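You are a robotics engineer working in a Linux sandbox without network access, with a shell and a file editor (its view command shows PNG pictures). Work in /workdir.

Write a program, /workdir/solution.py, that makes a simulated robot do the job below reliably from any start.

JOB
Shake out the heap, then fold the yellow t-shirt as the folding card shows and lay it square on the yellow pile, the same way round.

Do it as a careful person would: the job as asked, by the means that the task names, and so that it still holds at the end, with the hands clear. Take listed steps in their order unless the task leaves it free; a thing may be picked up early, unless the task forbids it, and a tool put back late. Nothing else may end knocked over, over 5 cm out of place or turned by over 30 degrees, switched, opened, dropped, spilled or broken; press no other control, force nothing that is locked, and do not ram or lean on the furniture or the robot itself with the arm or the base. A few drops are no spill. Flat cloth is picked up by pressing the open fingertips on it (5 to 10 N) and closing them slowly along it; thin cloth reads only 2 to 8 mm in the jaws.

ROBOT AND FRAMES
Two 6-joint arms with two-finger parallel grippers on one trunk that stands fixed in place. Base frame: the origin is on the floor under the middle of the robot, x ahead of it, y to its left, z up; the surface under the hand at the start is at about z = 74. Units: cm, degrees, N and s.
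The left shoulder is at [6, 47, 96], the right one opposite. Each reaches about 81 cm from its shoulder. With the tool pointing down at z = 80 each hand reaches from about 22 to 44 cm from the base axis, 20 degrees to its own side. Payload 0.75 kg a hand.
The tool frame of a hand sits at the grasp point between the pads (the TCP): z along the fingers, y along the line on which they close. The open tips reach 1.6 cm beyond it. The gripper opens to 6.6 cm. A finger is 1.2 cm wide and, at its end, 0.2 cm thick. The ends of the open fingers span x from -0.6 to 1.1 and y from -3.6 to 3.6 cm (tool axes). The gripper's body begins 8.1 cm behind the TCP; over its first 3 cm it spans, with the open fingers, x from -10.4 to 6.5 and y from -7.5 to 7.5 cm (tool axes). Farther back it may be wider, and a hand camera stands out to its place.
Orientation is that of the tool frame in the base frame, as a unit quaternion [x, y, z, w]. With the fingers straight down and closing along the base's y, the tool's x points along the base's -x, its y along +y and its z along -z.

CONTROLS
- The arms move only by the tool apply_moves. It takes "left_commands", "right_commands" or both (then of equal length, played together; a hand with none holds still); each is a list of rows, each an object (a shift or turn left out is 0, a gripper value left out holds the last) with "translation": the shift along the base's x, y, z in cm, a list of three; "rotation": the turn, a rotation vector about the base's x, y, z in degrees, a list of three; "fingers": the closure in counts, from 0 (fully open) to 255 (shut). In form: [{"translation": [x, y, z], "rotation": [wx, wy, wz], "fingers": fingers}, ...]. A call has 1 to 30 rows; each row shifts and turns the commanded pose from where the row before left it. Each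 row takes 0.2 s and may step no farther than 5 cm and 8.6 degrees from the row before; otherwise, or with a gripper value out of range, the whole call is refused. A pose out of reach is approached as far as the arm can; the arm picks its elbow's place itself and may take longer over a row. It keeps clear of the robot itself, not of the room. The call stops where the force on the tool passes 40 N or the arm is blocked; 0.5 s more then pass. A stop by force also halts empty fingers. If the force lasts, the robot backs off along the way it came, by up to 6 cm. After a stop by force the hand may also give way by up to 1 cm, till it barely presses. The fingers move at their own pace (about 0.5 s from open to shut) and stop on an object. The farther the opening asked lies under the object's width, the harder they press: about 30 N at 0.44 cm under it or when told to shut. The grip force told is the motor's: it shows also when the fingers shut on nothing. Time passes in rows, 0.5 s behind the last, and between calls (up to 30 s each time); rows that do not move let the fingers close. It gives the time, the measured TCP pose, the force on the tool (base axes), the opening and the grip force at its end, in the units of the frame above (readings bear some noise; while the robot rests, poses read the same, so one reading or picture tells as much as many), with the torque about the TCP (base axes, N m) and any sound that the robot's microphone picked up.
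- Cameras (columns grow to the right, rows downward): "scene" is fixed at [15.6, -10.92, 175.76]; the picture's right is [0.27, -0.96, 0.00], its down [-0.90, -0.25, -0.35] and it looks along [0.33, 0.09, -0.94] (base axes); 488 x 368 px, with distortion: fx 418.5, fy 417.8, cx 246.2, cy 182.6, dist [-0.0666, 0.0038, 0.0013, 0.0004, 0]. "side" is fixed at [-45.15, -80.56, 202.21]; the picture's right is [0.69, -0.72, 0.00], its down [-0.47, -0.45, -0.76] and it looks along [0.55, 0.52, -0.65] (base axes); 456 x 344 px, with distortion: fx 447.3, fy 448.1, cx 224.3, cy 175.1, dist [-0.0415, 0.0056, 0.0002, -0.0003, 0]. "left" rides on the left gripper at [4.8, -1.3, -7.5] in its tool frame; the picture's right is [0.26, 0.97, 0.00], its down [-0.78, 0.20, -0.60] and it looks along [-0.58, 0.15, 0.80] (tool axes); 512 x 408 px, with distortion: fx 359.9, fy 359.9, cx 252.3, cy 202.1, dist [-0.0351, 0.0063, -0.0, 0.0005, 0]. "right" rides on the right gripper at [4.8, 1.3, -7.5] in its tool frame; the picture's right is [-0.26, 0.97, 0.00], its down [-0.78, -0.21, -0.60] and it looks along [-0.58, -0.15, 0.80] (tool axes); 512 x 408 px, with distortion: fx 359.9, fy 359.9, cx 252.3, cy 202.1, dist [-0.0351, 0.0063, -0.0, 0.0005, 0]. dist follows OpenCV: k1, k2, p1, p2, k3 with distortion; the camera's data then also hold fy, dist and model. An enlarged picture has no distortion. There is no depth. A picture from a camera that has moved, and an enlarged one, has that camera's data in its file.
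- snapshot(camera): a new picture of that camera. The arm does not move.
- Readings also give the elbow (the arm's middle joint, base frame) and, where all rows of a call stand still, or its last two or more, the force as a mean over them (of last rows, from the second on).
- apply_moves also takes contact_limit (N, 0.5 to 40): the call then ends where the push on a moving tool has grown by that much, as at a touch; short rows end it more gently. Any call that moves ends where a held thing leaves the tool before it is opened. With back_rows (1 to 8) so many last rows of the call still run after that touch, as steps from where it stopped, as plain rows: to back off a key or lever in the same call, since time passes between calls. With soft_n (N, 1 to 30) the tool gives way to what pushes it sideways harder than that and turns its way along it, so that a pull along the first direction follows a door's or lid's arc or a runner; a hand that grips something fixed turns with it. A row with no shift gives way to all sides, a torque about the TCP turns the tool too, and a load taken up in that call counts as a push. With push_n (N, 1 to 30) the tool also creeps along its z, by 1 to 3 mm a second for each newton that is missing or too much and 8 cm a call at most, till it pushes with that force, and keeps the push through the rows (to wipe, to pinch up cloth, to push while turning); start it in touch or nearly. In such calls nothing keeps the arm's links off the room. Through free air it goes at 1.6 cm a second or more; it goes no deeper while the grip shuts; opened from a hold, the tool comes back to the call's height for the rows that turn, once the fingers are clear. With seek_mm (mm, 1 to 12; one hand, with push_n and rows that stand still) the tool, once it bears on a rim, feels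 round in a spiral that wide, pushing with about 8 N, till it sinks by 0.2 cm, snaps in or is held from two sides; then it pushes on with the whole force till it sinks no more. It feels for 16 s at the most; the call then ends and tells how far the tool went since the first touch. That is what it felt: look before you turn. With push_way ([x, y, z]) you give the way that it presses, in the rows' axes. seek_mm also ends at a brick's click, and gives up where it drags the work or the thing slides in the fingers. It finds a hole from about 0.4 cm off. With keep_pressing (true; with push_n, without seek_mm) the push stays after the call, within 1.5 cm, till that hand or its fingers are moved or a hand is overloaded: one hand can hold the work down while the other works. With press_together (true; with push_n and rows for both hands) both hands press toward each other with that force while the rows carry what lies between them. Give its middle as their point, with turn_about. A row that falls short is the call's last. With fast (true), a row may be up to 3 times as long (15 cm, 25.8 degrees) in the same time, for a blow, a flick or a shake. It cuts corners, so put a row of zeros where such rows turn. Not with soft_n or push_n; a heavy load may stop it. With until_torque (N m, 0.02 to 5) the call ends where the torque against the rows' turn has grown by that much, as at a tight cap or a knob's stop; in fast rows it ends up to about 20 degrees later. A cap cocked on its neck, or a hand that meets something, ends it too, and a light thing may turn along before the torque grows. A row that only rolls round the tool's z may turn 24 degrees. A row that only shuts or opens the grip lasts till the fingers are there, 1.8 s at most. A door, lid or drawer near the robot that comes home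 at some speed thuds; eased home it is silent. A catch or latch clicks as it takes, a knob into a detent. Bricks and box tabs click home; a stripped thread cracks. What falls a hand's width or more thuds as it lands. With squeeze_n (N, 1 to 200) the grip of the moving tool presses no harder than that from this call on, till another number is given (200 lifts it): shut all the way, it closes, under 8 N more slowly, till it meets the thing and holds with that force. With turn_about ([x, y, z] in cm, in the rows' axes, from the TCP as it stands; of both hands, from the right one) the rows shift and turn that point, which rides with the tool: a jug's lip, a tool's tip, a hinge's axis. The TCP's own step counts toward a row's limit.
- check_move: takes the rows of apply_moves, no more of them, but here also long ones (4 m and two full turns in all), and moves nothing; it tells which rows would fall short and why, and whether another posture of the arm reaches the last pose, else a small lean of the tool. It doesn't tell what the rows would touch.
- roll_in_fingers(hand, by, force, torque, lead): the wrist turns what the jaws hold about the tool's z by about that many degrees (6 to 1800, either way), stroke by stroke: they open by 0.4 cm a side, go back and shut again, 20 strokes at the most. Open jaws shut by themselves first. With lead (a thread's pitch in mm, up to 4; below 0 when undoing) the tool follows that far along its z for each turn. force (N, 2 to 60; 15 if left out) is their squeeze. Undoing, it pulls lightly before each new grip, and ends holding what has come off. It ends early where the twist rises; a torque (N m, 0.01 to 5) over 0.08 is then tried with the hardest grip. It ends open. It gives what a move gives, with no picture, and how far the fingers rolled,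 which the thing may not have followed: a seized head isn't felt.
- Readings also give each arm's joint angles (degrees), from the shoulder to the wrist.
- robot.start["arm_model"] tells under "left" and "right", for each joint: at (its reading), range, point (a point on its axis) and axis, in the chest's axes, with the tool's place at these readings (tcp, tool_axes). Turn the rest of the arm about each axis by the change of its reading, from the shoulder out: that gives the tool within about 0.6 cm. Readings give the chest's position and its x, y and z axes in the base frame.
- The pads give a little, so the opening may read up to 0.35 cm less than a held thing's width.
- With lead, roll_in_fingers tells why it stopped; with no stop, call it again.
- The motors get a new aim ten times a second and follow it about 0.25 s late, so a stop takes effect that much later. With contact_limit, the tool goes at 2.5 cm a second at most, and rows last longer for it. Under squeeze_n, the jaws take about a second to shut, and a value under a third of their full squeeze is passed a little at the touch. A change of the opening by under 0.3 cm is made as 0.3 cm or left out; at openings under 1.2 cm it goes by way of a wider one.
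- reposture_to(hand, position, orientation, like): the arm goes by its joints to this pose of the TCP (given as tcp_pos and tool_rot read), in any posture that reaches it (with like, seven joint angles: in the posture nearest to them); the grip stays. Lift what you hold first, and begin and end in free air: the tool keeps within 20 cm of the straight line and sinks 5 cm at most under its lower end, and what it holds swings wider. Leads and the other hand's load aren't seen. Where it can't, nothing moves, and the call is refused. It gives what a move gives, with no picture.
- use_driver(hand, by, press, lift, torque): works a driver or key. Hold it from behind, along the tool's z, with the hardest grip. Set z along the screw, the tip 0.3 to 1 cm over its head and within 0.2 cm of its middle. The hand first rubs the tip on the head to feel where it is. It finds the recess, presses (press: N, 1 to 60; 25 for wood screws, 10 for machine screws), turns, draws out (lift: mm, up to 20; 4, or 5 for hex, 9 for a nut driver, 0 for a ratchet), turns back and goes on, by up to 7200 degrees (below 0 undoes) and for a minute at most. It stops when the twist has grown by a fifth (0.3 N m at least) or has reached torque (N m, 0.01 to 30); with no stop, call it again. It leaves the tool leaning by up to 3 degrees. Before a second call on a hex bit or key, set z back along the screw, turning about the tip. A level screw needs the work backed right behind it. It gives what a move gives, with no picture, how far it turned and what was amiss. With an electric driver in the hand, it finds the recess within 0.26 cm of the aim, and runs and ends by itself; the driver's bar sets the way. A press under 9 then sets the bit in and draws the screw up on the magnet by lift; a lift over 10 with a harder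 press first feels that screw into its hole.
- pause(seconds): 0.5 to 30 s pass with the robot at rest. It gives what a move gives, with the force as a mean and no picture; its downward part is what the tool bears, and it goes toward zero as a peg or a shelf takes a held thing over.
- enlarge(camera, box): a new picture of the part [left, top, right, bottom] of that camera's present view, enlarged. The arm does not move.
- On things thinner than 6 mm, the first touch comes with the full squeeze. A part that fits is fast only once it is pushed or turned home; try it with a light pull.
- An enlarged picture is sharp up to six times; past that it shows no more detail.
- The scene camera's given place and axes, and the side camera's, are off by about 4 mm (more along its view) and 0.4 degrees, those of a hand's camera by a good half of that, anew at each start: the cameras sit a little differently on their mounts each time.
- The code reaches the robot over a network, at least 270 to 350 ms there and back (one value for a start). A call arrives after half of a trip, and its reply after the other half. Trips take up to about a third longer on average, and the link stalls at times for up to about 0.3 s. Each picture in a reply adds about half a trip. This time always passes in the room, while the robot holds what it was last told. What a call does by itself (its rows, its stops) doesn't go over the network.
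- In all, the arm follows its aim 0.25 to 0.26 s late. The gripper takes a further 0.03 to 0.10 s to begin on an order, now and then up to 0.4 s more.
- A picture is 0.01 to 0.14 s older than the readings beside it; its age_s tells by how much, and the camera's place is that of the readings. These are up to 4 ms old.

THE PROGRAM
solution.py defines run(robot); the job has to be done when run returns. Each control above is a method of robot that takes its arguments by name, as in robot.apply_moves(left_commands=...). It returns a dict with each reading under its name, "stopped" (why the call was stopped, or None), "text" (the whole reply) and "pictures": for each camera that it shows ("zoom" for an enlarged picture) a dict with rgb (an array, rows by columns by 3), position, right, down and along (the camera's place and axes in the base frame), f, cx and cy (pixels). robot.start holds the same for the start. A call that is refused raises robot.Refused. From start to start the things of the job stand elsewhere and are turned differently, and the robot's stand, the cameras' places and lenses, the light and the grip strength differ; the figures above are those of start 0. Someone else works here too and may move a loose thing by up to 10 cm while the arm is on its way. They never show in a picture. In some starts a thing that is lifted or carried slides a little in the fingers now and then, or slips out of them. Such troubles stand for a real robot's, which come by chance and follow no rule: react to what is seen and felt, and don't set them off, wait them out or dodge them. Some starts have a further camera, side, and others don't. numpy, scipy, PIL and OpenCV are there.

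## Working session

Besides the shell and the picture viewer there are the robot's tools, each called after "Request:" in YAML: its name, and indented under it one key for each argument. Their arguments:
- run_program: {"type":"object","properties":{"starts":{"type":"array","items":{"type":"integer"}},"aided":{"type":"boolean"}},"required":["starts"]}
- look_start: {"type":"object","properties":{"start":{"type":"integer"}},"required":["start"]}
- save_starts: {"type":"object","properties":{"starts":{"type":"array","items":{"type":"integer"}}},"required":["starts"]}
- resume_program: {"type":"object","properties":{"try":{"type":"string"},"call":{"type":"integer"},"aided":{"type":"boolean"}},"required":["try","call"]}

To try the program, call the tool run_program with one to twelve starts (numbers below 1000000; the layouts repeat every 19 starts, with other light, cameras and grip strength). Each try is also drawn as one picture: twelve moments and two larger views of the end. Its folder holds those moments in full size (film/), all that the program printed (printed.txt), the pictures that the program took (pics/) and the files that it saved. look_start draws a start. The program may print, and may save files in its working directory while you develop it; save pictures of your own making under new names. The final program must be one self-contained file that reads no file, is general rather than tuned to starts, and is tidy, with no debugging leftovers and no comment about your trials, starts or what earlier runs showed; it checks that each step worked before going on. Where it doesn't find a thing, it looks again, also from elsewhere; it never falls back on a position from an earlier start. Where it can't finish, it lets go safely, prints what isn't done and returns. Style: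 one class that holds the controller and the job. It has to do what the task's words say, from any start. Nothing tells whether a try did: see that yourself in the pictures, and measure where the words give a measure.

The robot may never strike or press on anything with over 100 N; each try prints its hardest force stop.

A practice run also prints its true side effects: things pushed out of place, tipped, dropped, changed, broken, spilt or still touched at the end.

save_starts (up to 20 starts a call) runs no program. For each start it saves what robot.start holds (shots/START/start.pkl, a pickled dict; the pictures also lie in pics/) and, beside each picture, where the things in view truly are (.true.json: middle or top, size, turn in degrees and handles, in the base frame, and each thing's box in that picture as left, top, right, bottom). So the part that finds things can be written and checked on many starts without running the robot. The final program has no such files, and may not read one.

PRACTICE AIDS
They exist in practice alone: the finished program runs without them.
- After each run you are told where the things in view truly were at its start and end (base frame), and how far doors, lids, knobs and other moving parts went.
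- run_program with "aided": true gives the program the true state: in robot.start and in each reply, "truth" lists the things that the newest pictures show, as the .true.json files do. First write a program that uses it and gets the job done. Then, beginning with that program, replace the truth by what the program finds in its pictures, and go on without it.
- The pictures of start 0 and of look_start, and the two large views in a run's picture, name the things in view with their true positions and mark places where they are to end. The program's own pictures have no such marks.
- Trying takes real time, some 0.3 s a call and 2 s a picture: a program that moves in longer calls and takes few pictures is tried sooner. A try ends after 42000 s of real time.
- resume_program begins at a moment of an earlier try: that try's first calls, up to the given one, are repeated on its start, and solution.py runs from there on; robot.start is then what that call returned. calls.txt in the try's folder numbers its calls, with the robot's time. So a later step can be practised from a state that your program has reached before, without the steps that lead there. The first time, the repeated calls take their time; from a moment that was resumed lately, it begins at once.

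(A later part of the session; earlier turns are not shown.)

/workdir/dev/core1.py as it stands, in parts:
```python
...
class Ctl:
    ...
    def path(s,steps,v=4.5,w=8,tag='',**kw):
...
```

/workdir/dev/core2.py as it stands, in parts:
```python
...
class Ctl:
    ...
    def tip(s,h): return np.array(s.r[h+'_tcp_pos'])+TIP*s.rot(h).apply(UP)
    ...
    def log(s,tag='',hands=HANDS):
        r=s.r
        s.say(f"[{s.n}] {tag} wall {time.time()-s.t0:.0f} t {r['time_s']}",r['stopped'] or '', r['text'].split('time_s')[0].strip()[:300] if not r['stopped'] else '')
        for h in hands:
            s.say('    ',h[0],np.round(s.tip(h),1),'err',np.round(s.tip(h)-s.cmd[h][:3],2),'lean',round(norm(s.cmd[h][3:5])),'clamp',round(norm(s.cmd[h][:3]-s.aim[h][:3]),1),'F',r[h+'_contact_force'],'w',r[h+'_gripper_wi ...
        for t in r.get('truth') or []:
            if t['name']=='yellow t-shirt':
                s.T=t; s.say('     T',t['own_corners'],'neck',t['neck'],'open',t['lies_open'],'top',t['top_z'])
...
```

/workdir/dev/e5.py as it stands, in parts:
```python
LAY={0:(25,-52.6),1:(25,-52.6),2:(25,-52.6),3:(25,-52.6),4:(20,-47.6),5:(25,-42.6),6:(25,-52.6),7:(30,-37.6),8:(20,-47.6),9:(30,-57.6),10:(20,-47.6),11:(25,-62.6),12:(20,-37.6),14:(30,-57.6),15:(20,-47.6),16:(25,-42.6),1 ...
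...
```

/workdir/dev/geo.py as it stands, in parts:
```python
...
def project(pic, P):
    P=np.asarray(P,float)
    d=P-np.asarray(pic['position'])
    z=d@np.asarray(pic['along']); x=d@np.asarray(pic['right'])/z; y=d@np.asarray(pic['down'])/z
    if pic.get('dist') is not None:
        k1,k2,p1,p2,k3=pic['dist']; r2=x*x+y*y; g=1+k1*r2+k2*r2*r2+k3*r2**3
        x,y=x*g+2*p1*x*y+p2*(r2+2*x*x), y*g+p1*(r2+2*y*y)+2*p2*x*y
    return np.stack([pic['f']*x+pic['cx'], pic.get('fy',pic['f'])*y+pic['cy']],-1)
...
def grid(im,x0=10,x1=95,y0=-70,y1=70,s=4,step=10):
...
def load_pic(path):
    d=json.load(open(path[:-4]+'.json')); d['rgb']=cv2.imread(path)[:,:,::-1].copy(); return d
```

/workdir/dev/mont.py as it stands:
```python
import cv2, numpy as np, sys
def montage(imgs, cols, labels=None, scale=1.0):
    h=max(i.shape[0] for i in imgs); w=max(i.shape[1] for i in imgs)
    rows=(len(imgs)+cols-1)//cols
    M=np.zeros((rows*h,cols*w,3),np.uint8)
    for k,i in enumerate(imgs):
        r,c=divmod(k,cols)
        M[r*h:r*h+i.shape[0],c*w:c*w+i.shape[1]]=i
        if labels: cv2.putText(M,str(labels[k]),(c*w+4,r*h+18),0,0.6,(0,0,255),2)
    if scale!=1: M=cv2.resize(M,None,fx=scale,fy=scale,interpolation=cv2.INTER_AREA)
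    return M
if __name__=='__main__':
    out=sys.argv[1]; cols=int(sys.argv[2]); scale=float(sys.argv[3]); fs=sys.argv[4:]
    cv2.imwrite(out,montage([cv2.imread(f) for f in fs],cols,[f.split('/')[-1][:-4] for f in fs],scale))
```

```bash
mkdir -p /workdir/src; cd /workdir; cat > src/a_base.py <<'E'
"""Shake out a t-shirt, fold it as the card shows and lay it square on its pile.

Lengths are in cm and angles in degrees. A hand's pose is six numbers: the place
of its fingertips, the lean of its fingers (a vector in the table's plane) and
its twist (the bearing of the side that faces away from its camera).
"""
from types import SimpleNamespace

import cv2
import numpy as np
from scipy import ndimage
from scipy.spatial import cKDTree
from scipy.spatial.transform import Rotation

HANDS = ('left', 'right')
TABLE = 74.0
UP = np.array([0.0, 0.0, 1.0])
SHOULDER = {'left': np.array([6.0, 47.0, 96.0]), 'right': np.array([6.0, -47.0, 96.0])}
PARKED = {'left': (20, 62, 104), 'right': (20, -66, 104)}
UPPER_ARM, FOREARM, HAND, FINGERTIP = 30.6, 30.0, 21.6, 1.6
FULL_OPENING = 6.6
FINGERS_DOWN = Rotation.from_quat([0, 1, 0, 0])
LEANS = np.array(sorted(np.arange(-60, 130.5, 0.5), key=abs))

# The flat shirt, as (across, toward the collar) from the middle between its sleeve tips.
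HALF_OUTLINE = np.array([(0, 10.6), (5.8, 12.5), (14.7, 8.8), (21, 5), (26, 0),
                         (21, -7.8), (17, -7), (16, -35), (0, -35)])
OUTLINE = np.vstack([HALF_OUTLINE, HALF_OUTLINE[-2:0:-1] * (-1, 1)])
SLEEVE_TIP, HEM_CORNER = HALF_OUTLINE[4], HALF_OUTLINE[7]

# A folded shirt, as (across, toward the collar) from its middle.
FOLDED_HALF = np.array([10.1, 12.2])
PRINT_BELOW_MIDDLE = 3.1
PILE_TOP = TABLE + 4.1

# Pictures are redrawn as top views on this grid.
PIXELS, FAR_LEFT, GRID_SHAPE = 5, np.array([90.0, 65.0]), (400, 680)


def norm(v):
    return np.linalg.norm(v, axis=-1)


def unit(v):
    return np.asarray(v, float) / np.maximum(norm(v), 1e-9)[..., None]


def heading(angle):
    return np.stack([np.cos(np.radians(angle)), np.sin(np.radians(angle))], -1)


def bearing(v):
    return np.degrees(np.arctan2(v[1], v[0]))


def wrap(angle, period=360):
    return (angle + period / 2) % period - period / 2


def at(point, z):
    return np.array([point[0], point[1], z], float)


def axes(angle):
    """Rows: a shirt's across and collar directions, when its collar points along angle."""
    return np.array([heading(angle + 90), heading(angle)])


def place(local, frame):
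    """From a shirt's own coordinates to the table's; frame is (x, y, collar bearing)."""
    return frame[:2] + np.asarray(local) @ axes(frame[2])


def local(points, frame):
    return (np.asarray(points)[..., :2] - frame[:2]) @ axes(frame[2]).T


# ---------------------------------------------------------------- arm geometry

def swing(lean):
    lean = np.asarray(lean, float)
    return Rotation.from_rotvec(np.stack([lean[..., 1], -lean[..., 0], 0 * lean[..., 0]], -1), degrees=True)


def lean_of(direction):
    return unit(direction[:2]) * np.degrees(np.arctan2(norm(direction[:2]), -direction[2]))


def orientation(pose):
    return swing(pose[3:5]) * Rotation.from_euler('z', pose[5], degrees=True) * FINGERS_DOWN


def outward(hand, point):
    return bearing(np.asarray(point)[:2] - SHOULDER[hand][:2])


def limbs(hand, tip, direction):
    """The wrist as seen from the shoulder, and the forearm's direction."""
    wrist = tip - HAND * direction - SHOULDER[hand]
    span = norm(wrist)
    bend = np.arccos(np.clip((FOREARM ** 2 + span ** 2 - UPPER_ARM ** 2) / (2 * FOREARM * span), -1, 1))
    pitch = (np.arctan2(wrist[..., 2], norm(wrist[..., :2])) - bend)[..., None]
    return wrist, np.concatenate([unit(wrist[..., :2]) * np.cos(pitch), np.sin(pitch)], -1)


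def arm_can(hand, tip, leans, stretch=57.5):
    """For each lean: the arm reaches tip, and its wrist stays bent downward."""
    direction = swing(leans).apply(-UP)
    wrist, forearm = limbs(hand, tip, direction)
    straight = (direction * forearm).sum(-1)
    downward = (np.cross(forearm, direction) * np.cross(UP, wrist)).sum(-1) > 0
    return ((norm(wrist) <= stretch) & (norm(wrist[..., :2]) > 14) & downward
            & (straight < np.cos(np.radians(15))) & (straight > -0.4))


def within_reach(hand, pose):
    """The nearest pose that the arm can take: leaning first, and only then falling short."""
    pose = np.array(pose, float)
    for _ in range(200):
        away = pose[:3] - SHOULDER[hand]
        leans = pose[3:5] + LEANS[:, None] * unit(away[:2])
        for stretch in (57.5, 58.2, 58.8):
            possible = arm_can(hand, pose[:3], leans, stretch)
            if possible.any():
                pose[3:5] = leans[possible.argmax()]
                return pose
        pose[:2] -= 0.25 * unit(away[:2]) * np.sign(norm(away) - 45)
    return pose


def level_lean(hand, tip, twist, wanted=0):
    """The lean nearest to the wanted one that keeps both fingertips level, or None."""
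    leans = np.array(sorted(np.arange(-30.0, 47.0), key=lambda lean: abs(lean - wanted)))
    for stretch in (57.2, 58.5):
        possible = arm_can(hand, tip, leans[:, None] * heading(twist), stretch)
        if possible.any():
            return leans[possible.argmax()]
    return None


def error_terms(hand, tip, direction, camera):
    """How the errors of both arms' joints and of the camera's mount shift and turn a hand."""
    wrist, forearm = limbs(hand, tip, direction)
    level = unit(np.cross(UP, wrist))
    joint_axes = np.array([UP, level, level, forearm, unit(np.cross(forearm, direction))])
    pivots = SHOULDER[hand] + np.array([0 * UP, 0 * UP, wrist - FOREARM * forearm, wrist, wrist])
    own = slice(5 * HANDS.index(hand), 5 * HANDS.index(hand) + 5)
    shift, turn = np.zeros((2, 3, 16))
    shift[:, own], turn[:, own] = np.cross(joint_axes, tip - pivots).T, joint_axes.T
    ray = tip - camera
    seen = np.hstack([shift[:, :10], np.eye(3), np.cross(np.eye(3), ray).T])
    return SimpleNamespace(shift=shift, turn=turn, seen=seen[:2] - np.outer(ray[:2] / ray[2], seen[2]))


# ---------------------------------------------------------------- pictures

def to_cell(points):
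    return ((FAR_LEFT - np.asarray(points)[..., :2]) * PIXELS)[..., ::-1]


def from_cell(cells):
    return FAR_LEFT - np.asarray(cells)[..., ::-1] / PIXELS


GRID = from_cell(np.stack(np.meshgrid(np.arange(GRID_SHAPE[1]), np.arange(GRID_SHAPE[0])), -1))


def sample(image, points):
    cells = np.moveaxis(to_cell(points)[..., ::-1], -1, 0)
    return ndimage.map_coordinates(image.astype(np.float32), cells.reshape(2, -1), order=1).reshape(cells.shape[1:])


def disc(radius):
    size = 2 * round(radius * PIXELS) + 1
    return cv2.getStructuringElement(cv2.MORPH_ELLIPSE, (size, size))


def grow(mask, radius):
    return cv2.dilate(mask.astype(np.uint8), disc(radius)) > 0


def shrink(mask, radius):
    return cv2.erode(mask.astype(np.uint8), disc(radius)) > 0


def depth_in(mask):
    """Distance from the mask's border: positive inside it, negative outside."""
    inside, outside = (cv2.distanceTransform(m.astype(np.uint8), cv2.DIST_L2, 5) for m in (mask, ~mask))
    return (inside - outside - np.where(mask, 0.5, -0.5)) / PIXELS


def largest(mask):
    labels, count = ndimage.label(mask)
    return labels == 1 + np.bincount(labels.ravel())[1:].argmax() if count else mask


def border(mask):
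    return mask & ~ndimage.binary_erosion(mask)


def project(picture, points):
    offset = np.asarray(points, float) - picture['position']
    x, y = (offset @ picture[axis] / (offset @ picture['along']) for axis in ('right', 'down'))
    if picture.get('dist') is not None:
        k1, k2, p1, p2, k3 = picture['dist']
        r2 = x * x + y * y
        gain = 1 + k1 * r2 + k2 * r2 ** 2 + k3 * r2 ** 3
        x, y = (x * gain + 2 * p1 * x * y + p2 * (r2 + 2 * x * x),
                y * gain + p1 * (r2 + 2 * y * y) + 2 * p2 * x * y)
    return np.stack([picture['f'] * x + picture['cx'], picture.get('fy', picture['f']) * y + picture['cy']], -1)


def wood_tint(green, tint, seen):
    """The table's tint at each brightness: it fades where sunlight nearly blinds the camera."""
    even = ndimage.maximum_filter(green, 7) - ndimage.minimum_filter(green, 7) < 0.13 * green
    plain = seen & even & (green > 60)
    counts = np.histogram2d(green[plain], tint[plain], [np.arange(0, 261, 4), np.arange(0.1, 0.581, 0.01)])[0]
    counts = ndimage.gaussian_filter(counts, (0.7, 1.2))
    first, commonest = np.unravel_index(counts.argmax(), counts.shape)
    ridge = np.zeros(len(counts))
    for levels in (range(first, len(counts)), range(first, -1, -1)):
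        index = commonest
        for level in levels:
            lowest = max(index - 4, 0)
            near = counts[level, lowest:index + 4]
            if near.max() > 4:
                index = lowest + near.argmax()
            ridge[level] = 0.105 + 0.01 * index
    return np.interp(green, np.arange(2, 260, 4), ndimage.gaussian_filter1d(ridge, 1))


def top_view(picture, z=TABLE + 0.4):
    """The picture as seen from straight above at height z, sorted by colour."""
    points = np.dstack([GRID, np.full(GRID_SHAPE, z)])
    pixels = project(picture, points).astype(np.float32)
    ahead = unit(points - picture['position']) @ picture['along'] > 0.6
    seen = ahead & ((pixels > 1) & (pixels < np.array(picture['rgb'].shape[1::-1]) - 2)).all(-1)
    rgb = cv2.remap(picture['rgb'], pixels[..., 0], pixels[..., 1], cv2.INTER_LINEAR, borderMode=cv2.BORDER_REPLICATE)
    red, green, blue = np.moveaxis(cv2.GaussianBlur(rgb.astype(np.float32), (0, 0), 0.9) + 2, -1, 0)
    tint = np.log(green / blue)
    excess = tint - wood_tint(green, tint, seen)
    white = max(np.percentile(green[seen], 99.9), 215)
    warm = seen & (red > 0.97 * green)
    yellow = warm & (green > 30) & (excess > np.clip(0.0033 * (white - green), 0.035, 0.19))
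    wood = warm & ~yellow & (green > 45) & (excess > -0.13) & (tint > 0.14)
    purple = seen & (tint < -0.12) & (red > 1.1 * green)
    return SimpleNamespace(rgb=rgb, green=green, seen=seen, yellow=yellow, wood=wood, purple=purple)


def find_fingertips(picture, tip, rotation):
    """Where an enlarged picture shows the end of the shut fingers, at the height of tip."""
    red, green, blue = np.moveaxis(cv2.GaussianBlur(picture['rgb'].astype(np.float32), (0, 0), 1.5) + 2, -1, 0)
    grey = (red - blue < 0.15 * (red + blue)) & (red < 0.68 * np.percentile(red, 80)) & (blue < 1.25 * green)
    pixels = np.argwhere(largest(ndimage.binary_opening(grey, iterations=2)))[:, ::-1]
    if len(pixels) < 200:
        return None
    origin, behind, beside = project(picture, [tip, tip - rotation.apply(UP), tip + rotation.apply([1, 0, 0])])
    basis = np.array([origin - behind, beside - origin])
    along, across = np.linalg.solve(basis.T, (pixels - origin).T)
    end = np.sort(along)[-10]
    across = across[abs(along - end + 0.28) < 0.08]
    if len(across) < 5 or not 1.1 < np.ptp(across) < 1.75:
        return None
    u, v = origin + np.array([end, (across.min() + across.max()) / 2]) @ basis
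    ray = (np.array(picture['along']) + np.array(picture['right']) * (u - picture['cx']) / picture['f']
           + np.array(picture['down']) * (v - picture['cy']) / picture['f'])
    found = picture['position'] + ray * (tip[2] - picture['position'][2]) / ray[2]
    return found[:2] if norm(found - tip) < 4.5 else None


def find_front_edge(view):
    """The table's front edge, as its distance from the robot and the bearing of its normal."""
    shade = np.log(view.green)
    rise = np.zeros(GRID_SHAPE)
    rise[2:-2] = np.clip(shade[:-4] - shade[4:], -0.15, 0.15)
    rise *= shrink(view.seen, 0.6) & np.roll(view.wood, 5, 0) & np.roll(view.wood | view.yellow, 15, 0)
    angles, distances, along = np.arange(-55.0, 56.0), np.arange(16, 45, 0.2), np.arange(-50.0, 50.0)
    lines = distances[:, None, None] * heading(angles[:, None, None]) + along[:, None] * heading(
        angles[:, None, None] + 90)[:, None].reshape(len(angles), 1, 1, 2) if False else np.array(
        [distances[:, None, None] * heading(angle) + along[:, None] * heading(angle + 90) for angle in angles])
    score = sample(rise, lines).sum(-1)
    row, column = np.unravel_index(score.argmax(), score.shape)
    return distances[column], angles[row]


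def find_folded(view, near=None):
    """The frame of the folded shirt whose print shows in a view at its height, or None."""
    cloth = ndimage.binary_fill_holes(view.yellow | view.purple)
    evidence = ndimage.gaussian_filter(cloth.astype(np.float32) - (~cloth & view.wood), 1.5)
    steps = np.linspace(-1, 1, 13)[:, None]
    sides = [(steps * (0, 8) + (9.8 * sign, 0), (sign, 0)) for sign in (1, -1)]
    sides += [(steps * (7.5, 0) + (0, 11.6 * sign - 0.3), (0, sign)) for sign in (1, -1)]
    rim, away = np.vstack([p for p, _ in sides]), np.repeat([d for _, d in sides], len(steps), 0)
    offsets = np.linspace(0.3, 2.1, 7)[:, None, None] * away
    labels, count = ndimage.label(view.purple & cloth)
    best, best_score = None, 0.45
    for label in range(1, count + 1):
        spot = GRID[labels == label]
        if not 18 < len(spot) / PIXELS ** 2 < 42 or (near is not None and norm(spot.mean(0) - near[:2]) > 20):
            continue
        frames = np.array([np.r_[spot.mean(0) + PRINT_BELOW_MIDDLE * heading(a), a] for a in np.arange(-180, 180, 0.5)])
        contrast = sample(evidence, np.array([[place(rim - offsets, f), place(rim + offsets, f)] for f in frames]))
        score = ndimage.gaussian_filter1d((contrast[:, 0] - contrast[:, 1]).mean((1, 2)) / 2, 3, mode='wrap')
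        if score.max() > best_score:
            best, best_score = frames[score.argmax()], score.max()
    return best


def register(points, outline, frame, hold_turn=0.0):
    """Fit a frame so that the points lie on the outline. Returns it and the points' distances."""
    tree, frame = cKDTree(outline), np.array(frame, float)
    for scale in np.geomspace(4, 0.7, 60):
        own = local(points, frame)
        distance, nearest = tree.query(own)
        weight = 1 / (1 + (distance / scale) ** 2)
        weight /= weight.sum()
        here, there = own - weight @ own, outline[nearest] - weight @ outline[nearest]
        turn = np.arctan2(weight @ (here[:, 0] * there[:, 1] - here[:, 1] * there[:, 0]),
                          weight @ (here * there).sum(-1) + hold_turn)
        middle = place(weight @ own, frame)
        frame[2] += np.degrees(turn)
        frame[:2] = middle - (weight @ outline[nearest]) @ axes(frame[2])
    return frame, distance


def traced(polygon, step=0.2):
    """Points all along a closed polygon."""
    return np.vstack([np.linspace(a, b, int(norm(b - a) / step) + 1, endpoint=False)
                      for a, b in zip(polygon, np.roll(polygon, -1, 0))])


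def furthest(points, direction):
    """The corner of a set of points that lies furthest in a direction."""
    reach = points @ unit(direction)
    return points[reach > reach.max() - 0.25].mean(0)


def loose_corner(shirt):
    """The corner that sticks out furthest from the body of the cloth."""
    body = largest(grow(shrink(shirt, 4.5), 4.5))
    if not body.any():
        body = shrink(shirt, 0.8 * depth_in(shirt).max())
    rim = border(shirt)
    length = -depth_in(body)[rim]
    return GRID[rim][length.argmax()]
E
python - <<'E'
s=open('/workdir/src/a_base.py').read()
a=s.index("    lines = distances[:, None, None] * heading(angles"); b=s.index("    score = sample(rise, lines)")
s=s[:a]+"    lines = np.array([distances[:, None, None] * heading(a) + along[:, None] * heading(a + 90) for a in angles])\n"+s[b:]
open('/workdir/src/a_base.py','w').write(s)
E
cat > tmp/t1.py <<'E'
import sys,time; sys.path.insert(0,'dev')
import pickle, glob, json
from mont import montage
from geo import load_pic
exec(open('src/a_base.py').read())
exec(open('dev/e5.py').read().split('def rigid')[0])
bad=[]
for s in list(range(38))+[45]:
    p=pickle.load(open(f'shots/{s}/start.pkl','rb'))['pictures']['scene']
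    e=find_front_edge(top_view(p,TABLE)); t=LAY.get(s%19,(37,0))[0]
    bad.append(f"{s}:{e[0]-t:+.1f}/{e[1]:.0f}")
print(' '.join(bad))
ims=[]
for s in (0,1,3,4,5,9,11,12,14,16,17,26):
    p=load_pic(f'runs/008_start{s}/pics/002_scene.png'); truth=pickle.load(open(f'runs/010_start{s}/cal.pkl','rb'))[2]
    t=[t for t in truth if t['name']=='folded yellow t-shirt'][0]; sh=[t for t in truth if t['name']=='yellow t-shirt'][0]
    t0=time.time(); v=top_view(p); t1=time.time(); f=find_folded(top_view(p,PILE_TOP)); t2=time.time()
    cam=np.array(p['position']); 
    cover=np.zeros(GRID_SHAPE,bool)
    for z in (TABLE,PILE_TOP):
        q=cam[:2]+(GRID-cam[:2])*(cam[2]-z)/(cam[2]-TABLE-.4); cover|=(abs(local(q,f))<FOLDED_HALF+(.6,.6)).all(-1)
    shirt=largest(grow(shrink(ndimage.binary_fill_holes(v.yellow)&~cover,.6),.6)&(GRID[...,0]<65))
    c=loose_corner(shirt); err=f[:2]-t['centre'][:2]
    print(s,'pile err',np.round(err,1),round(f[2]-t['yaw']-90,1),'corner err',np.round(c-sh['own_corners'][2][:2]-err,1),round(t1-t0,2),round(t2-t1,2))
    o=v.rgb[:,:,::-1].copy(); o[border(shirt)]=(255,0,0); o[border(cover)]=(0,0,255); cv2.circle(o,tuple(int(x) for x in to_cell(c)),4,(0,255,0),2)
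    m=to_cell(np.array(sh['centre'])).astype(int); ims.append(o[m[1]-90:m[1]+90,m[0]-220:m[0]+70])
cv2.imwrite('tmp/a.png',montage(ims,4,None,1))
E
python tmp/t1.py
```

```text
0:+0.4/0 1:+0.6/0 2:+0.2/0 3:-1.2/0 4:-0.0/0 5:+0.2/0 6:+0.4/0 7:+0.4/0 8:-0.6/0 9:-0.6/0 10:+0.2/-5 11:+0.6/0 12:-0.2/0 13:+4.4/-13 14:+0.2/0 15:+0.8/0 16:+0.4/0 17:-0.0/0 18:+1.4/0 19:-0.4/0 20:-0.6/0 21:+1.2/0 22:+0.4/0 23:+0.2/0 24:-0.4/1 25:-0.6/0 26:-0.2/0 27:+0.4/0 28:-0.2/0 29:+0.8/0 30:+0.2/0 31:+1.0/-1 32:-5.2/44 33:+0.2/0 34:-0.0/0 35:-0.2/0 36:+0.2/0 37:-7.2/0 45:-13.2/-1
0 pile err [0.4 0.1] -4.0 corner err [-1.9  1.7] 0.05 0.12
1 pile err [0.3 0.4] -2.0 corner err [-3.1  0.1] 0.05 0.12
3 pile err [-1.1  0.2] -3.5 corner err [-3.6  1.4] 0.05 0.12
4 pile err [ 0.2 -0.3] -3.5 corner err [-13.5  -9.3] 0.05 0.12
5 pile err [-0.2  2.1] -3.5 corner err [-2.7  0.8] 0.05 0.12
9 pile err [-0.4 -0.2] -4.0 corner err [-3.2  1.4] 0.08 0.12
11 pile err [0.4 0. ] -4.0 corner err [-2.4  1.8] 0.06 0.13
12 pile err [-0.6  0.7] -3.5 corner err [-3.4  0.6] 0.08 0.13
14 pile err [0.5 0.8] -3.5 corner err [-4.1  0. ] 0.11 0.19
16 pile err [0.6 0.2] -3.5 corner err [-1.5  0.8] 0.06 0.12
17 pile err [0.  1.1] -4.5 corner err [-1.8  1.6] 0.14 0.22
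26 pile err [-0.1  0.3] -3.0 corner err [-3.4  1.2] 0.06 0.18
```

```bash
cd /workdir; ls; ls src dev tmp runs | head -150; cat src/a_base.py
```

```text
dev
pics
runs
shots
solution.py
src
start0
tmp
dev:
core0.py
core1.py
core2.py
e1.py
e2.py
e3.py
e4.py
e5.py
e6.py
e7.py
geo.py
mock.py
mont.py
see0.py

runs:
002_start0
003_start0
004_start0
004_start11
004_start15
004_start3
004_start6
004_start9
006_start0
006_start11
006_start27
006_start3
006_start6
006_start9
007_start26
007_start45
007_start5
008_start0
008_start1
008_start11
008_start12
008_start14
008_start16
008_start17
008_start26
008_start3
008_start4
008_start5
008_start9
009_start17
009_start5
010_start0
010_start1
010_start11
010_start12
010_start14
010_start16
010_start17
010_start26
010_start3
010_start4
010_start5
010_start9

src:
a_base.py

tmp:
a.png
a.py
b.png
b.py
cal.py
d008.pkl
diag.png
fit.py
line.png
m1.png
m2.png
m5.py
mock
scene.png
side.png
t1.py
tips.pkl
"""Shake out a t-shirt, fold it as the card shows and lay it square on its pile.

Lengths are in cm and angles in degrees. A hand's pose is six numbers: the place
of its fingertips, the lean of its fingers (a vector in the table's plane) and
its twist (the bearing of the side that faces away from its camera).
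"""
from types import SimpleNamespace

import cv2
import numpy as np
from scipy import ndimage
from scipy.spatial import cKDTree
from scipy.spatial.transform import Rotation

HANDS = ('left', 'right')
TABLE = 74.0
UP = np.array([0.0, 0.0, 1.0])
SHOULDER = {'left': np.array([6.0, 47.0, 96.0]), 'right': np.array([6.0, -47.0, 96.0])}
PARKED = {'left': (20, 62, 104), 'right': (20, -66, 104)}
UPPER_ARM, FOREARM, HAND, FINGERTIP = 30.6, 30.0, 21.6, 1.6
FULL_OPENING = 6.6
FINGERS_DOWN = Rotation.from_quat([0, 1, 0, 0])
LEANS = np.array(sorted(np.arange(-60, 130.5, 0.5), key=abs))

# The flat shirt, as (across, toward the collar) from the middle between its sleeve tips.
HALF_OUTLINE = np.array([(0, 10.6), (5.8, 12.5), (14.7, 8.8), (21, 5), (26, 0),
                         (21, -7.8), (17, -7), (16, -35), (0, -35)])
OUTLINE = np.vstack([HALF_OUTLINE, HALF_OUTLINE[-2:0:-1] * (-1, 1)])
SLEEVE_TIP, HEM_CORNER = HALF_OUTLINE[4], HALF_OUTLINE[7]

# A folded shirt, as (across, toward the collar) from its middle.
FOLDED_HALF = np.array([10.1, 12.2])
PRINT_BELOW_MIDDLE = 3.1
PILE_TOP = TABLE + 4.1

# Pictures are redrawn as top views on this grid.
PIXELS, FAR_LEFT, GRID_SHAPE = 5, np.array([90.0, 65.0]), (400, 680)


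def norm(v):
    return np.linalg.norm(v, axis=-1)


def unit(v):
    return np.asarray(v, float) / np.maximum(norm(v), 1e-9)[..., None]


def heading(angle):
    return np.stack([np.cos(np.radians(angle)), np.sin(np.radians(angle))], -1)


def bearing(v):
    return np.degrees(np.arctan2(v[1], v[0]))


def wrap(angle, period=360):
    return (angle + period / 2) % period - period / 2


def at(point, z):
    return np.array([point[0], point[1], z], float)


def axes(angle):
    """Rows: a shirt's across and collar directions, when its collar points along angle."""
    return np.array([heading(angle + 90), heading(angle)])


def place(local, frame):
    """From a shirt's own coordinates to the table's; frame is (x, y, collar bearing)."""
    return frame[:2] + np.asarray(local) @ axes(frame[2])


def local(points, frame):
    return (np.asarray(points)[..., :2] - frame[:2]) @ axes(frame[2]).T


# ---------------------------------------------------------------- arm geometry

def swing(lean):
    lean = np.asarray(lean, float)
    return Rotation.from_rotvec(np.stack([lean[..., 1], -lean[..., 0], 0 * lean[..., 0]], -1), degrees=True)


def lean_of(direction):
    return unit(direction[:2]) * np.degrees(np.arctan2(norm(direction[:2]), -direction[2]))


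def orientation(pose):
    return swing(pose[3:5]) * Rotation.from_euler('z', pose[5], degrees=True) * FINGERS_DOWN


def outward(hand, point):
    return bearing(np.asarray(point)[:2] - SHOULDER[hand][:2])


def limbs(hand, tip, direction):
    """The wrist as seen from the shoulder, and the forearm's direction."""
    wrist = tip - HAND * direction - SHOULDER[hand]
    span = norm(wrist)
    bend = np.arccos(np.clip((FOREARM ** 2 + span ** 2 - UPPER_ARM ** 2) / (2 * FOREARM * span), -1, 1))
    pitch = (np.arctan2(wrist[..., 2], norm(wrist[..., :2])) - bend)[..., None]
    return wrist, np.concatenate([unit(wrist[..., :2]) * np.cos(pitch), np.sin(pitch)], -1)


def arm_can(hand, tip, leans, stretch=57.5):
    """For each lean: the arm reaches tip, and its wrist stays bent downward."""
    direction = swing(leans).apply(-UP)
    wrist, forearm = limbs(hand, tip, direction)
    straight = (direction * forearm).sum(-1)
    downward = (np.cross(forearm, direction) * np.cross(UP, wrist)).sum(-1) > 0
    return ((norm(wrist) <= stretch) & (norm(wrist[..., :2]) > 14) & downward
            & (straight < np.cos(np.radians(15))) & (straight > -0.4))


def within_reach(hand, pose):
    """The nearest pose that the arm can take: leaning first, and only then falling short."""
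    pose = np.array(pose, float)
    for _ in range(200):
        away = pose[:3] - SHOULDER[hand]
        leans = pose[3:5] + LEANS[:, None] * unit(away[:2])
        for stretch in (57.5, 58.2, 58.8):
            possible = arm_can(hand, pose[:3], leans, stretch)
            if possible.any():
                pose[3:5] = leans[possible.argmax()]
                return pose
        pose[:2] -= 0.25 * unit(away[:2]) * np.sign(norm(away) - 45)
    return pose


def level_lean(hand, tip, twist, wanted=0):
    """The lean nearest to the wanted one that keeps both fingertips level, or None."""
    leans = np.array(sorted(np.arange(-30.0, 47.0), key=lambda lean: abs(lean - wanted)))
    for stretch in (57.2, 58.5):
        possible = arm_can(hand, tip, leans[:, None] * heading(twist), stretch)
        if possible.any():
            return leans[possible.argmax()]
    return None


def error_terms(hand, tip, direction, camera):
    """How the errors of both arms' joints and of the camera's mount shift and turn a hand."""
    wrist, forearm = limbs(hand, tip, direction)
    level = unit(np.cross(UP, wrist))
    joint_axes = np.array([UP, level, level, forearm, unit(np.cross(forearm, direction))])
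    pivots = SHOULDER[hand] + np.array([0 * UP, 0 * UP, wrist - FOREARM * forearm, wrist, wrist])
    own = slice(5 * HANDS.index(hand), 5 * HANDS.index(hand) + 5)
    shift, turn = np.zeros((2, 3, 16))
    shift[:, own], turn[:, own] = np.cross(joint_axes, tip - pivots).T, joint_axes.T
    ray = tip - camera
    seen = np.hstack([shift[:, :10], np.eye(3), np.cross(np.eye(3), ray).T])
    return SimpleNamespace(shift=shift, turn=turn, seen=seen[:2] - np.outer(ray[:2] / ray[2], seen[2]))


# ---------------------------------------------------------------- pictures

def to_cell(points):
    return ((FAR_LEFT - np.asarray(points)[..., :2]) * PIXELS)[..., ::-1]


def from_cell(cells):
    return FAR_LEFT - np.asarray(cells)[..., ::-1] / PIXELS


GRID = from_cell(np.stack(np.meshgrid(np.arange(GRID_SHAPE[1]), np.arange(GRID_SHAPE[0])), -1))


def sample(image, points):
    cells = np.moveaxis(to_cell(points)[..., ::-1], -1, 0)
    return ndimage.map_coordinates(image.astype(np.float32), cells.reshape(2, -1), order=1).reshape(cells.shape[1:])


def disc(radius):
    size = 2 * round(radius * PIXELS) + 1
    return cv2.getStructuringElement(cv2.MORPH_ELLIPSE, (size, size))


def grow(mask, radius):
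    return cv2.dilate(mask.astype(np.uint8), disc(radius)) > 0


def shrink(mask, radius):
    return cv2.erode(mask.astype(np.uint8), disc(radius)) > 0


def depth_in(mask):
    """Distance from the mask's border: positive inside it, negative outside."""
    inside, outside = (cv2.distanceTransform(m.astype(np.uint8), cv2.DIST_L2, 5) for m in (mask, ~mask))
    return (inside - outside - np.where(mask, 0.5, -0.5)) / PIXELS


def largest(mask):
    labels, count = ndimage.label(mask)
    return labels == 1 + np.bincount(labels.ravel())[1:].argmax() if count else mask


def border(mask):
    return mask & ~ndimage.binary_erosion(mask)


def project(picture, points):
    offset = np.asarray(points, float) - picture['position']
    x, y = (offset @ picture[axis] / (offset @ picture['along']) for axis in ('right', 'down'))
    if picture.get('dist') is not None:
        k1, k2, p1, p2, k3 = picture['dist']
        r2 = x * x + y * y
        gain = 1 + k1 * r2 + k2 * r2 ** 2 + k3 * r2 ** 3
        x, y = (x * gain + 2 * p1 * x * y + p2 * (r2 + 2 * x * x),
                y * gain + p1 * (r2 + 2 * y * y) + 2 * p2 * x * y)
    return np.stack([picture['f'] * x + picture['cx'], picture.get('fy', picture['f']) * y + picture['cy']], -1)


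def wood_tint(green, tint, seen):
    """The table's tint at each brightness: it fades where sunlight nearly blinds the camera."""
    even = ndimage.maximum_filter(green, 7) - ndimage.minimum_filter(green, 7) < 0.13 * green
    plain = seen & even & (green > 60)
    counts = np.histogram2d(green[plain], tint[plain], [np.arange(0, 261, 4), np.arange(0.1, 0.581, 0.01)])[0]
    counts = ndimage.gaussian_filter(counts, (0.7, 1.2))
    first, commonest = np.unravel_index(counts.argmax(), counts.shape)
    ridge = np.zeros(len(counts))
    for levels in (range(first, len(counts)), range(first, -1, -1)):
        index = commonest
        for level in levels:
            lowest = max(index - 4, 0)
            near = counts[level, lowest:index + 4]
            if near.max() > 4:
                index = lowest + near.argmax()
            ridge[level] = 0.105 + 0.01 * index
    return np.interp(green, np.arange(2, 260, 4), ndimage.gaussian_filter1d(ridge, 1))


def top_view(picture, z=TABLE + 0.4):
    """The picture as seen from straight above at height z, sorted by colour."""
    points = np.dstack([GRID, np.full(GRID_SHAPE, z)])
    pixels = project(picture, points).astype(np.float32)
    ahead = unit(points - picture['position']) @ picture['along'] > 0.6
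    seen = ahead & ((pixels > 1) & (pixels < np.array(picture['rgb'].shape[1::-1]) - 2)).all(-1)
    rgb = cv2.remap(picture['rgb'], pixels[..., 0], pixels[..., 1], cv2.INTER_LINEAR, borderMode=cv2.BORDER_REPLICATE)
    red, green, blue = np.moveaxis(cv2.GaussianBlur(rgb.astype(np.float32), (0, 0), 0.9) + 2, -1, 0)
    tint = np.log(green / blue)
    excess = tint - wood_tint(green, tint, seen)
    white = max(np.percentile(green[seen], 99.9), 215)
    warm = seen & (red > 0.97 * green)
    yellow = warm & (green > 30) & (excess > np.clip(0.0033 * (white - green), 0.035, 0.19))
    wood = warm & ~yellow & (green > 45) & (excess > -0.13) & (tint > 0.14)
    purple = seen & (tint < -0.12) & (red > 1.1 * green)
    return SimpleNamespace(rgb=rgb, green=green, seen=seen, yellow=yellow, wood=wood, purple=purple)


def find_fingertips(picture, tip, rotation):
    """Where an enlarged picture shows the end of the shut fingers, at the height of tip."""
    red, green, blue = np.moveaxis(cv2.GaussianBlur(picture['rgb'].astype(np.float32), (0, 0), 1.5) + 2, -1, 0)
    grey = (red - blue < 0.15 * (red + blue)) & (red < 0.68 * np.percentile(red, 80)) & (blue < 1.25 * green)
    pixels = np.argwhere(largest(ndimage.binary_opening(grey, iterations=2)))[:, ::-1]
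    if len(pixels) < 200:
        return None
    origin, behind, beside = project(picture, [tip, tip - rotation.apply(UP), tip + rotation.apply([1, 0, 0])])
    basis = np.array([origin - behind, beside - origin])
    along, across = np.linalg.solve(basis.T, (pixels - origin).T)
    end = np.sort(along)[-10]
    across = across[abs(along - end + 0.28) < 0.08]
    if len(across) < 5 or not 1.1 < np.ptp(across) < 1.75:
        return None
    u, v = origin + np.array([end, (across.min() + across.max()) / 2]) @ basis
    ray = (np.array(picture['along']) + np.array(picture['right']) * (u - picture['cx']) / picture['f']
           + np.array(picture['down']) * (v - picture['cy']) / picture['f'])
    found = picture['position'] + ray * (tip[2] - picture['position'][2]) / ray[2]
    return found[:2] if norm(found - tip) < 4.5 else None


def find_front_edge(view):
    """The table's front edge, as its distance from the robot and the bearing of its normal."""
    shade = np.log(view.green)
    rise = np.zeros(GRID_SHAPE)
    rise[2:-2] = np.clip(shade[:-4] - shade[4:], -0.15, 0.15)
    rise *= shrink(view.seen, 0.6) & np.roll(view.wood, 5, 0) & np.roll(view.wood | view.yellow, 15, 0)
    angles, distances, along = np.arange(-55.0, 56.0), np.arange(16, 45, 0.2), np.arange(-50.0, 50.0)
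    lines = np.array([distances[:, None, None] * heading(a) + along[:, None] * heading(a + 90) for a in angles])
    score = sample(rise, lines).sum(-1)
    row, column = np.unravel_index(score.argmax(), score.shape)
    return distances[column], angles[row]


def find_folded(view, near=None):
    """The frame of the folded shirt whose print shows in a view at its height, or None."""
    cloth = ndimage.binary_fill_holes(view.yellow | view.purple)
    evidence = ndimage.gaussian_filter(cloth.astype(np.float32) - (~cloth & view.wood), 1.5)
    steps = np.linspace(-1, 1, 13)[:, None]
    sides = [(steps * (0, 8) + (9.8 * sign, 0), (sign, 0)) for sign in (1, -1)]
    sides += [(steps * (7.5, 0) + (0, 11.6 * sign - 0.3), (0, sign)) for sign in (1, -1)]
    rim, away = np.vstack([p for p, _ in sides]), np.repeat([d for _, d in sides], len(steps), 0)
    offsets = np.linspace(0.3, 2.1, 7)[:, None, None] * away
    labels, count = ndimage.label(view.purple & cloth)
    best, best_score = None, 0.45
    for label in range(1, count + 1):
        spot = GRID[labels == label]
        if not 18 < len(spot) / PIXELS ** 2 < 42 or (near is not None and norm(spot.mean(0) - near[:2]) > 20):
            continue
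        frames = np.array([np.r_[spot.mean(0) + PRINT_BELOW_MIDDLE * heading(a), a] for a in np.arange(-180, 180, 0.5)])
        contrast = sample(evidence, np.array([[place(rim - offsets, f), place(rim + offsets, f)] for f in frames]))
        score = ndimage.gaussian_filter1d((contrast[:, 0] - contrast[:, 1]).mean((1, 2)) / 2, 3, mode='wrap')
        if score.max() > best_score:
            best, best_score = frames[score.argmax()], score.max()
    return best


def register(points, outline, frame, hold_turn=0.0):
    """Fit a frame so that the points lie on the outline. Returns it and the points' distances."""
    tree, frame = cKDTree(outline), np.array(frame, float)
    for scale in np.geomspace(4, 0.7, 60):
        own = local(points, frame)
        distance, nearest = tree.query(own)
        weight = 1 / (1 + (distance / scale) ** 2)
        weight /= weight.sum()
        here, there = own - weight @ own, outline[nearest] - weight @ outline[nearest]
        turn = np.arctan2(weight @ (here[:, 0] * there[:, 1] - here[:, 1] * there[:, 0]),
                          weight @ (here * there).sum(-1) + hold_turn)
        middle = place(weight @ own, frame)
        frame[2] += np.degrees(turn)
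        frame[:2] = middle - (weight @ outline[nearest]) @ axes(frame[2])
    return frame, distance


def traced(polygon, step=0.2):
    """Points all along a closed polygon."""
    return np.vstack([np.linspace(a, b, int(norm(b - a) / step) + 1, endpoint=False)
                      for a, b in zip(polygon, np.roll(polygon, -1, 0))])


def furthest(points, direction):
    """The corner of a set of points that lies furthest in a direction."""
    reach = points @ unit(direction)
    return points[reach > reach.max() - 0.25].mean(0)


def loose_corner(shirt):
    """The corner that sticks out furthest from the body of the cloth."""
    body = largest(grow(shrink(shirt, 4.5), 4.5))
    if not body.any():
        body = shrink(shirt, 0.8 * depth_in(shirt).max())
    rim = border(shirt)
    length = -depth_in(body)[rim]
    return GRID[rim][length.argmax()]
```

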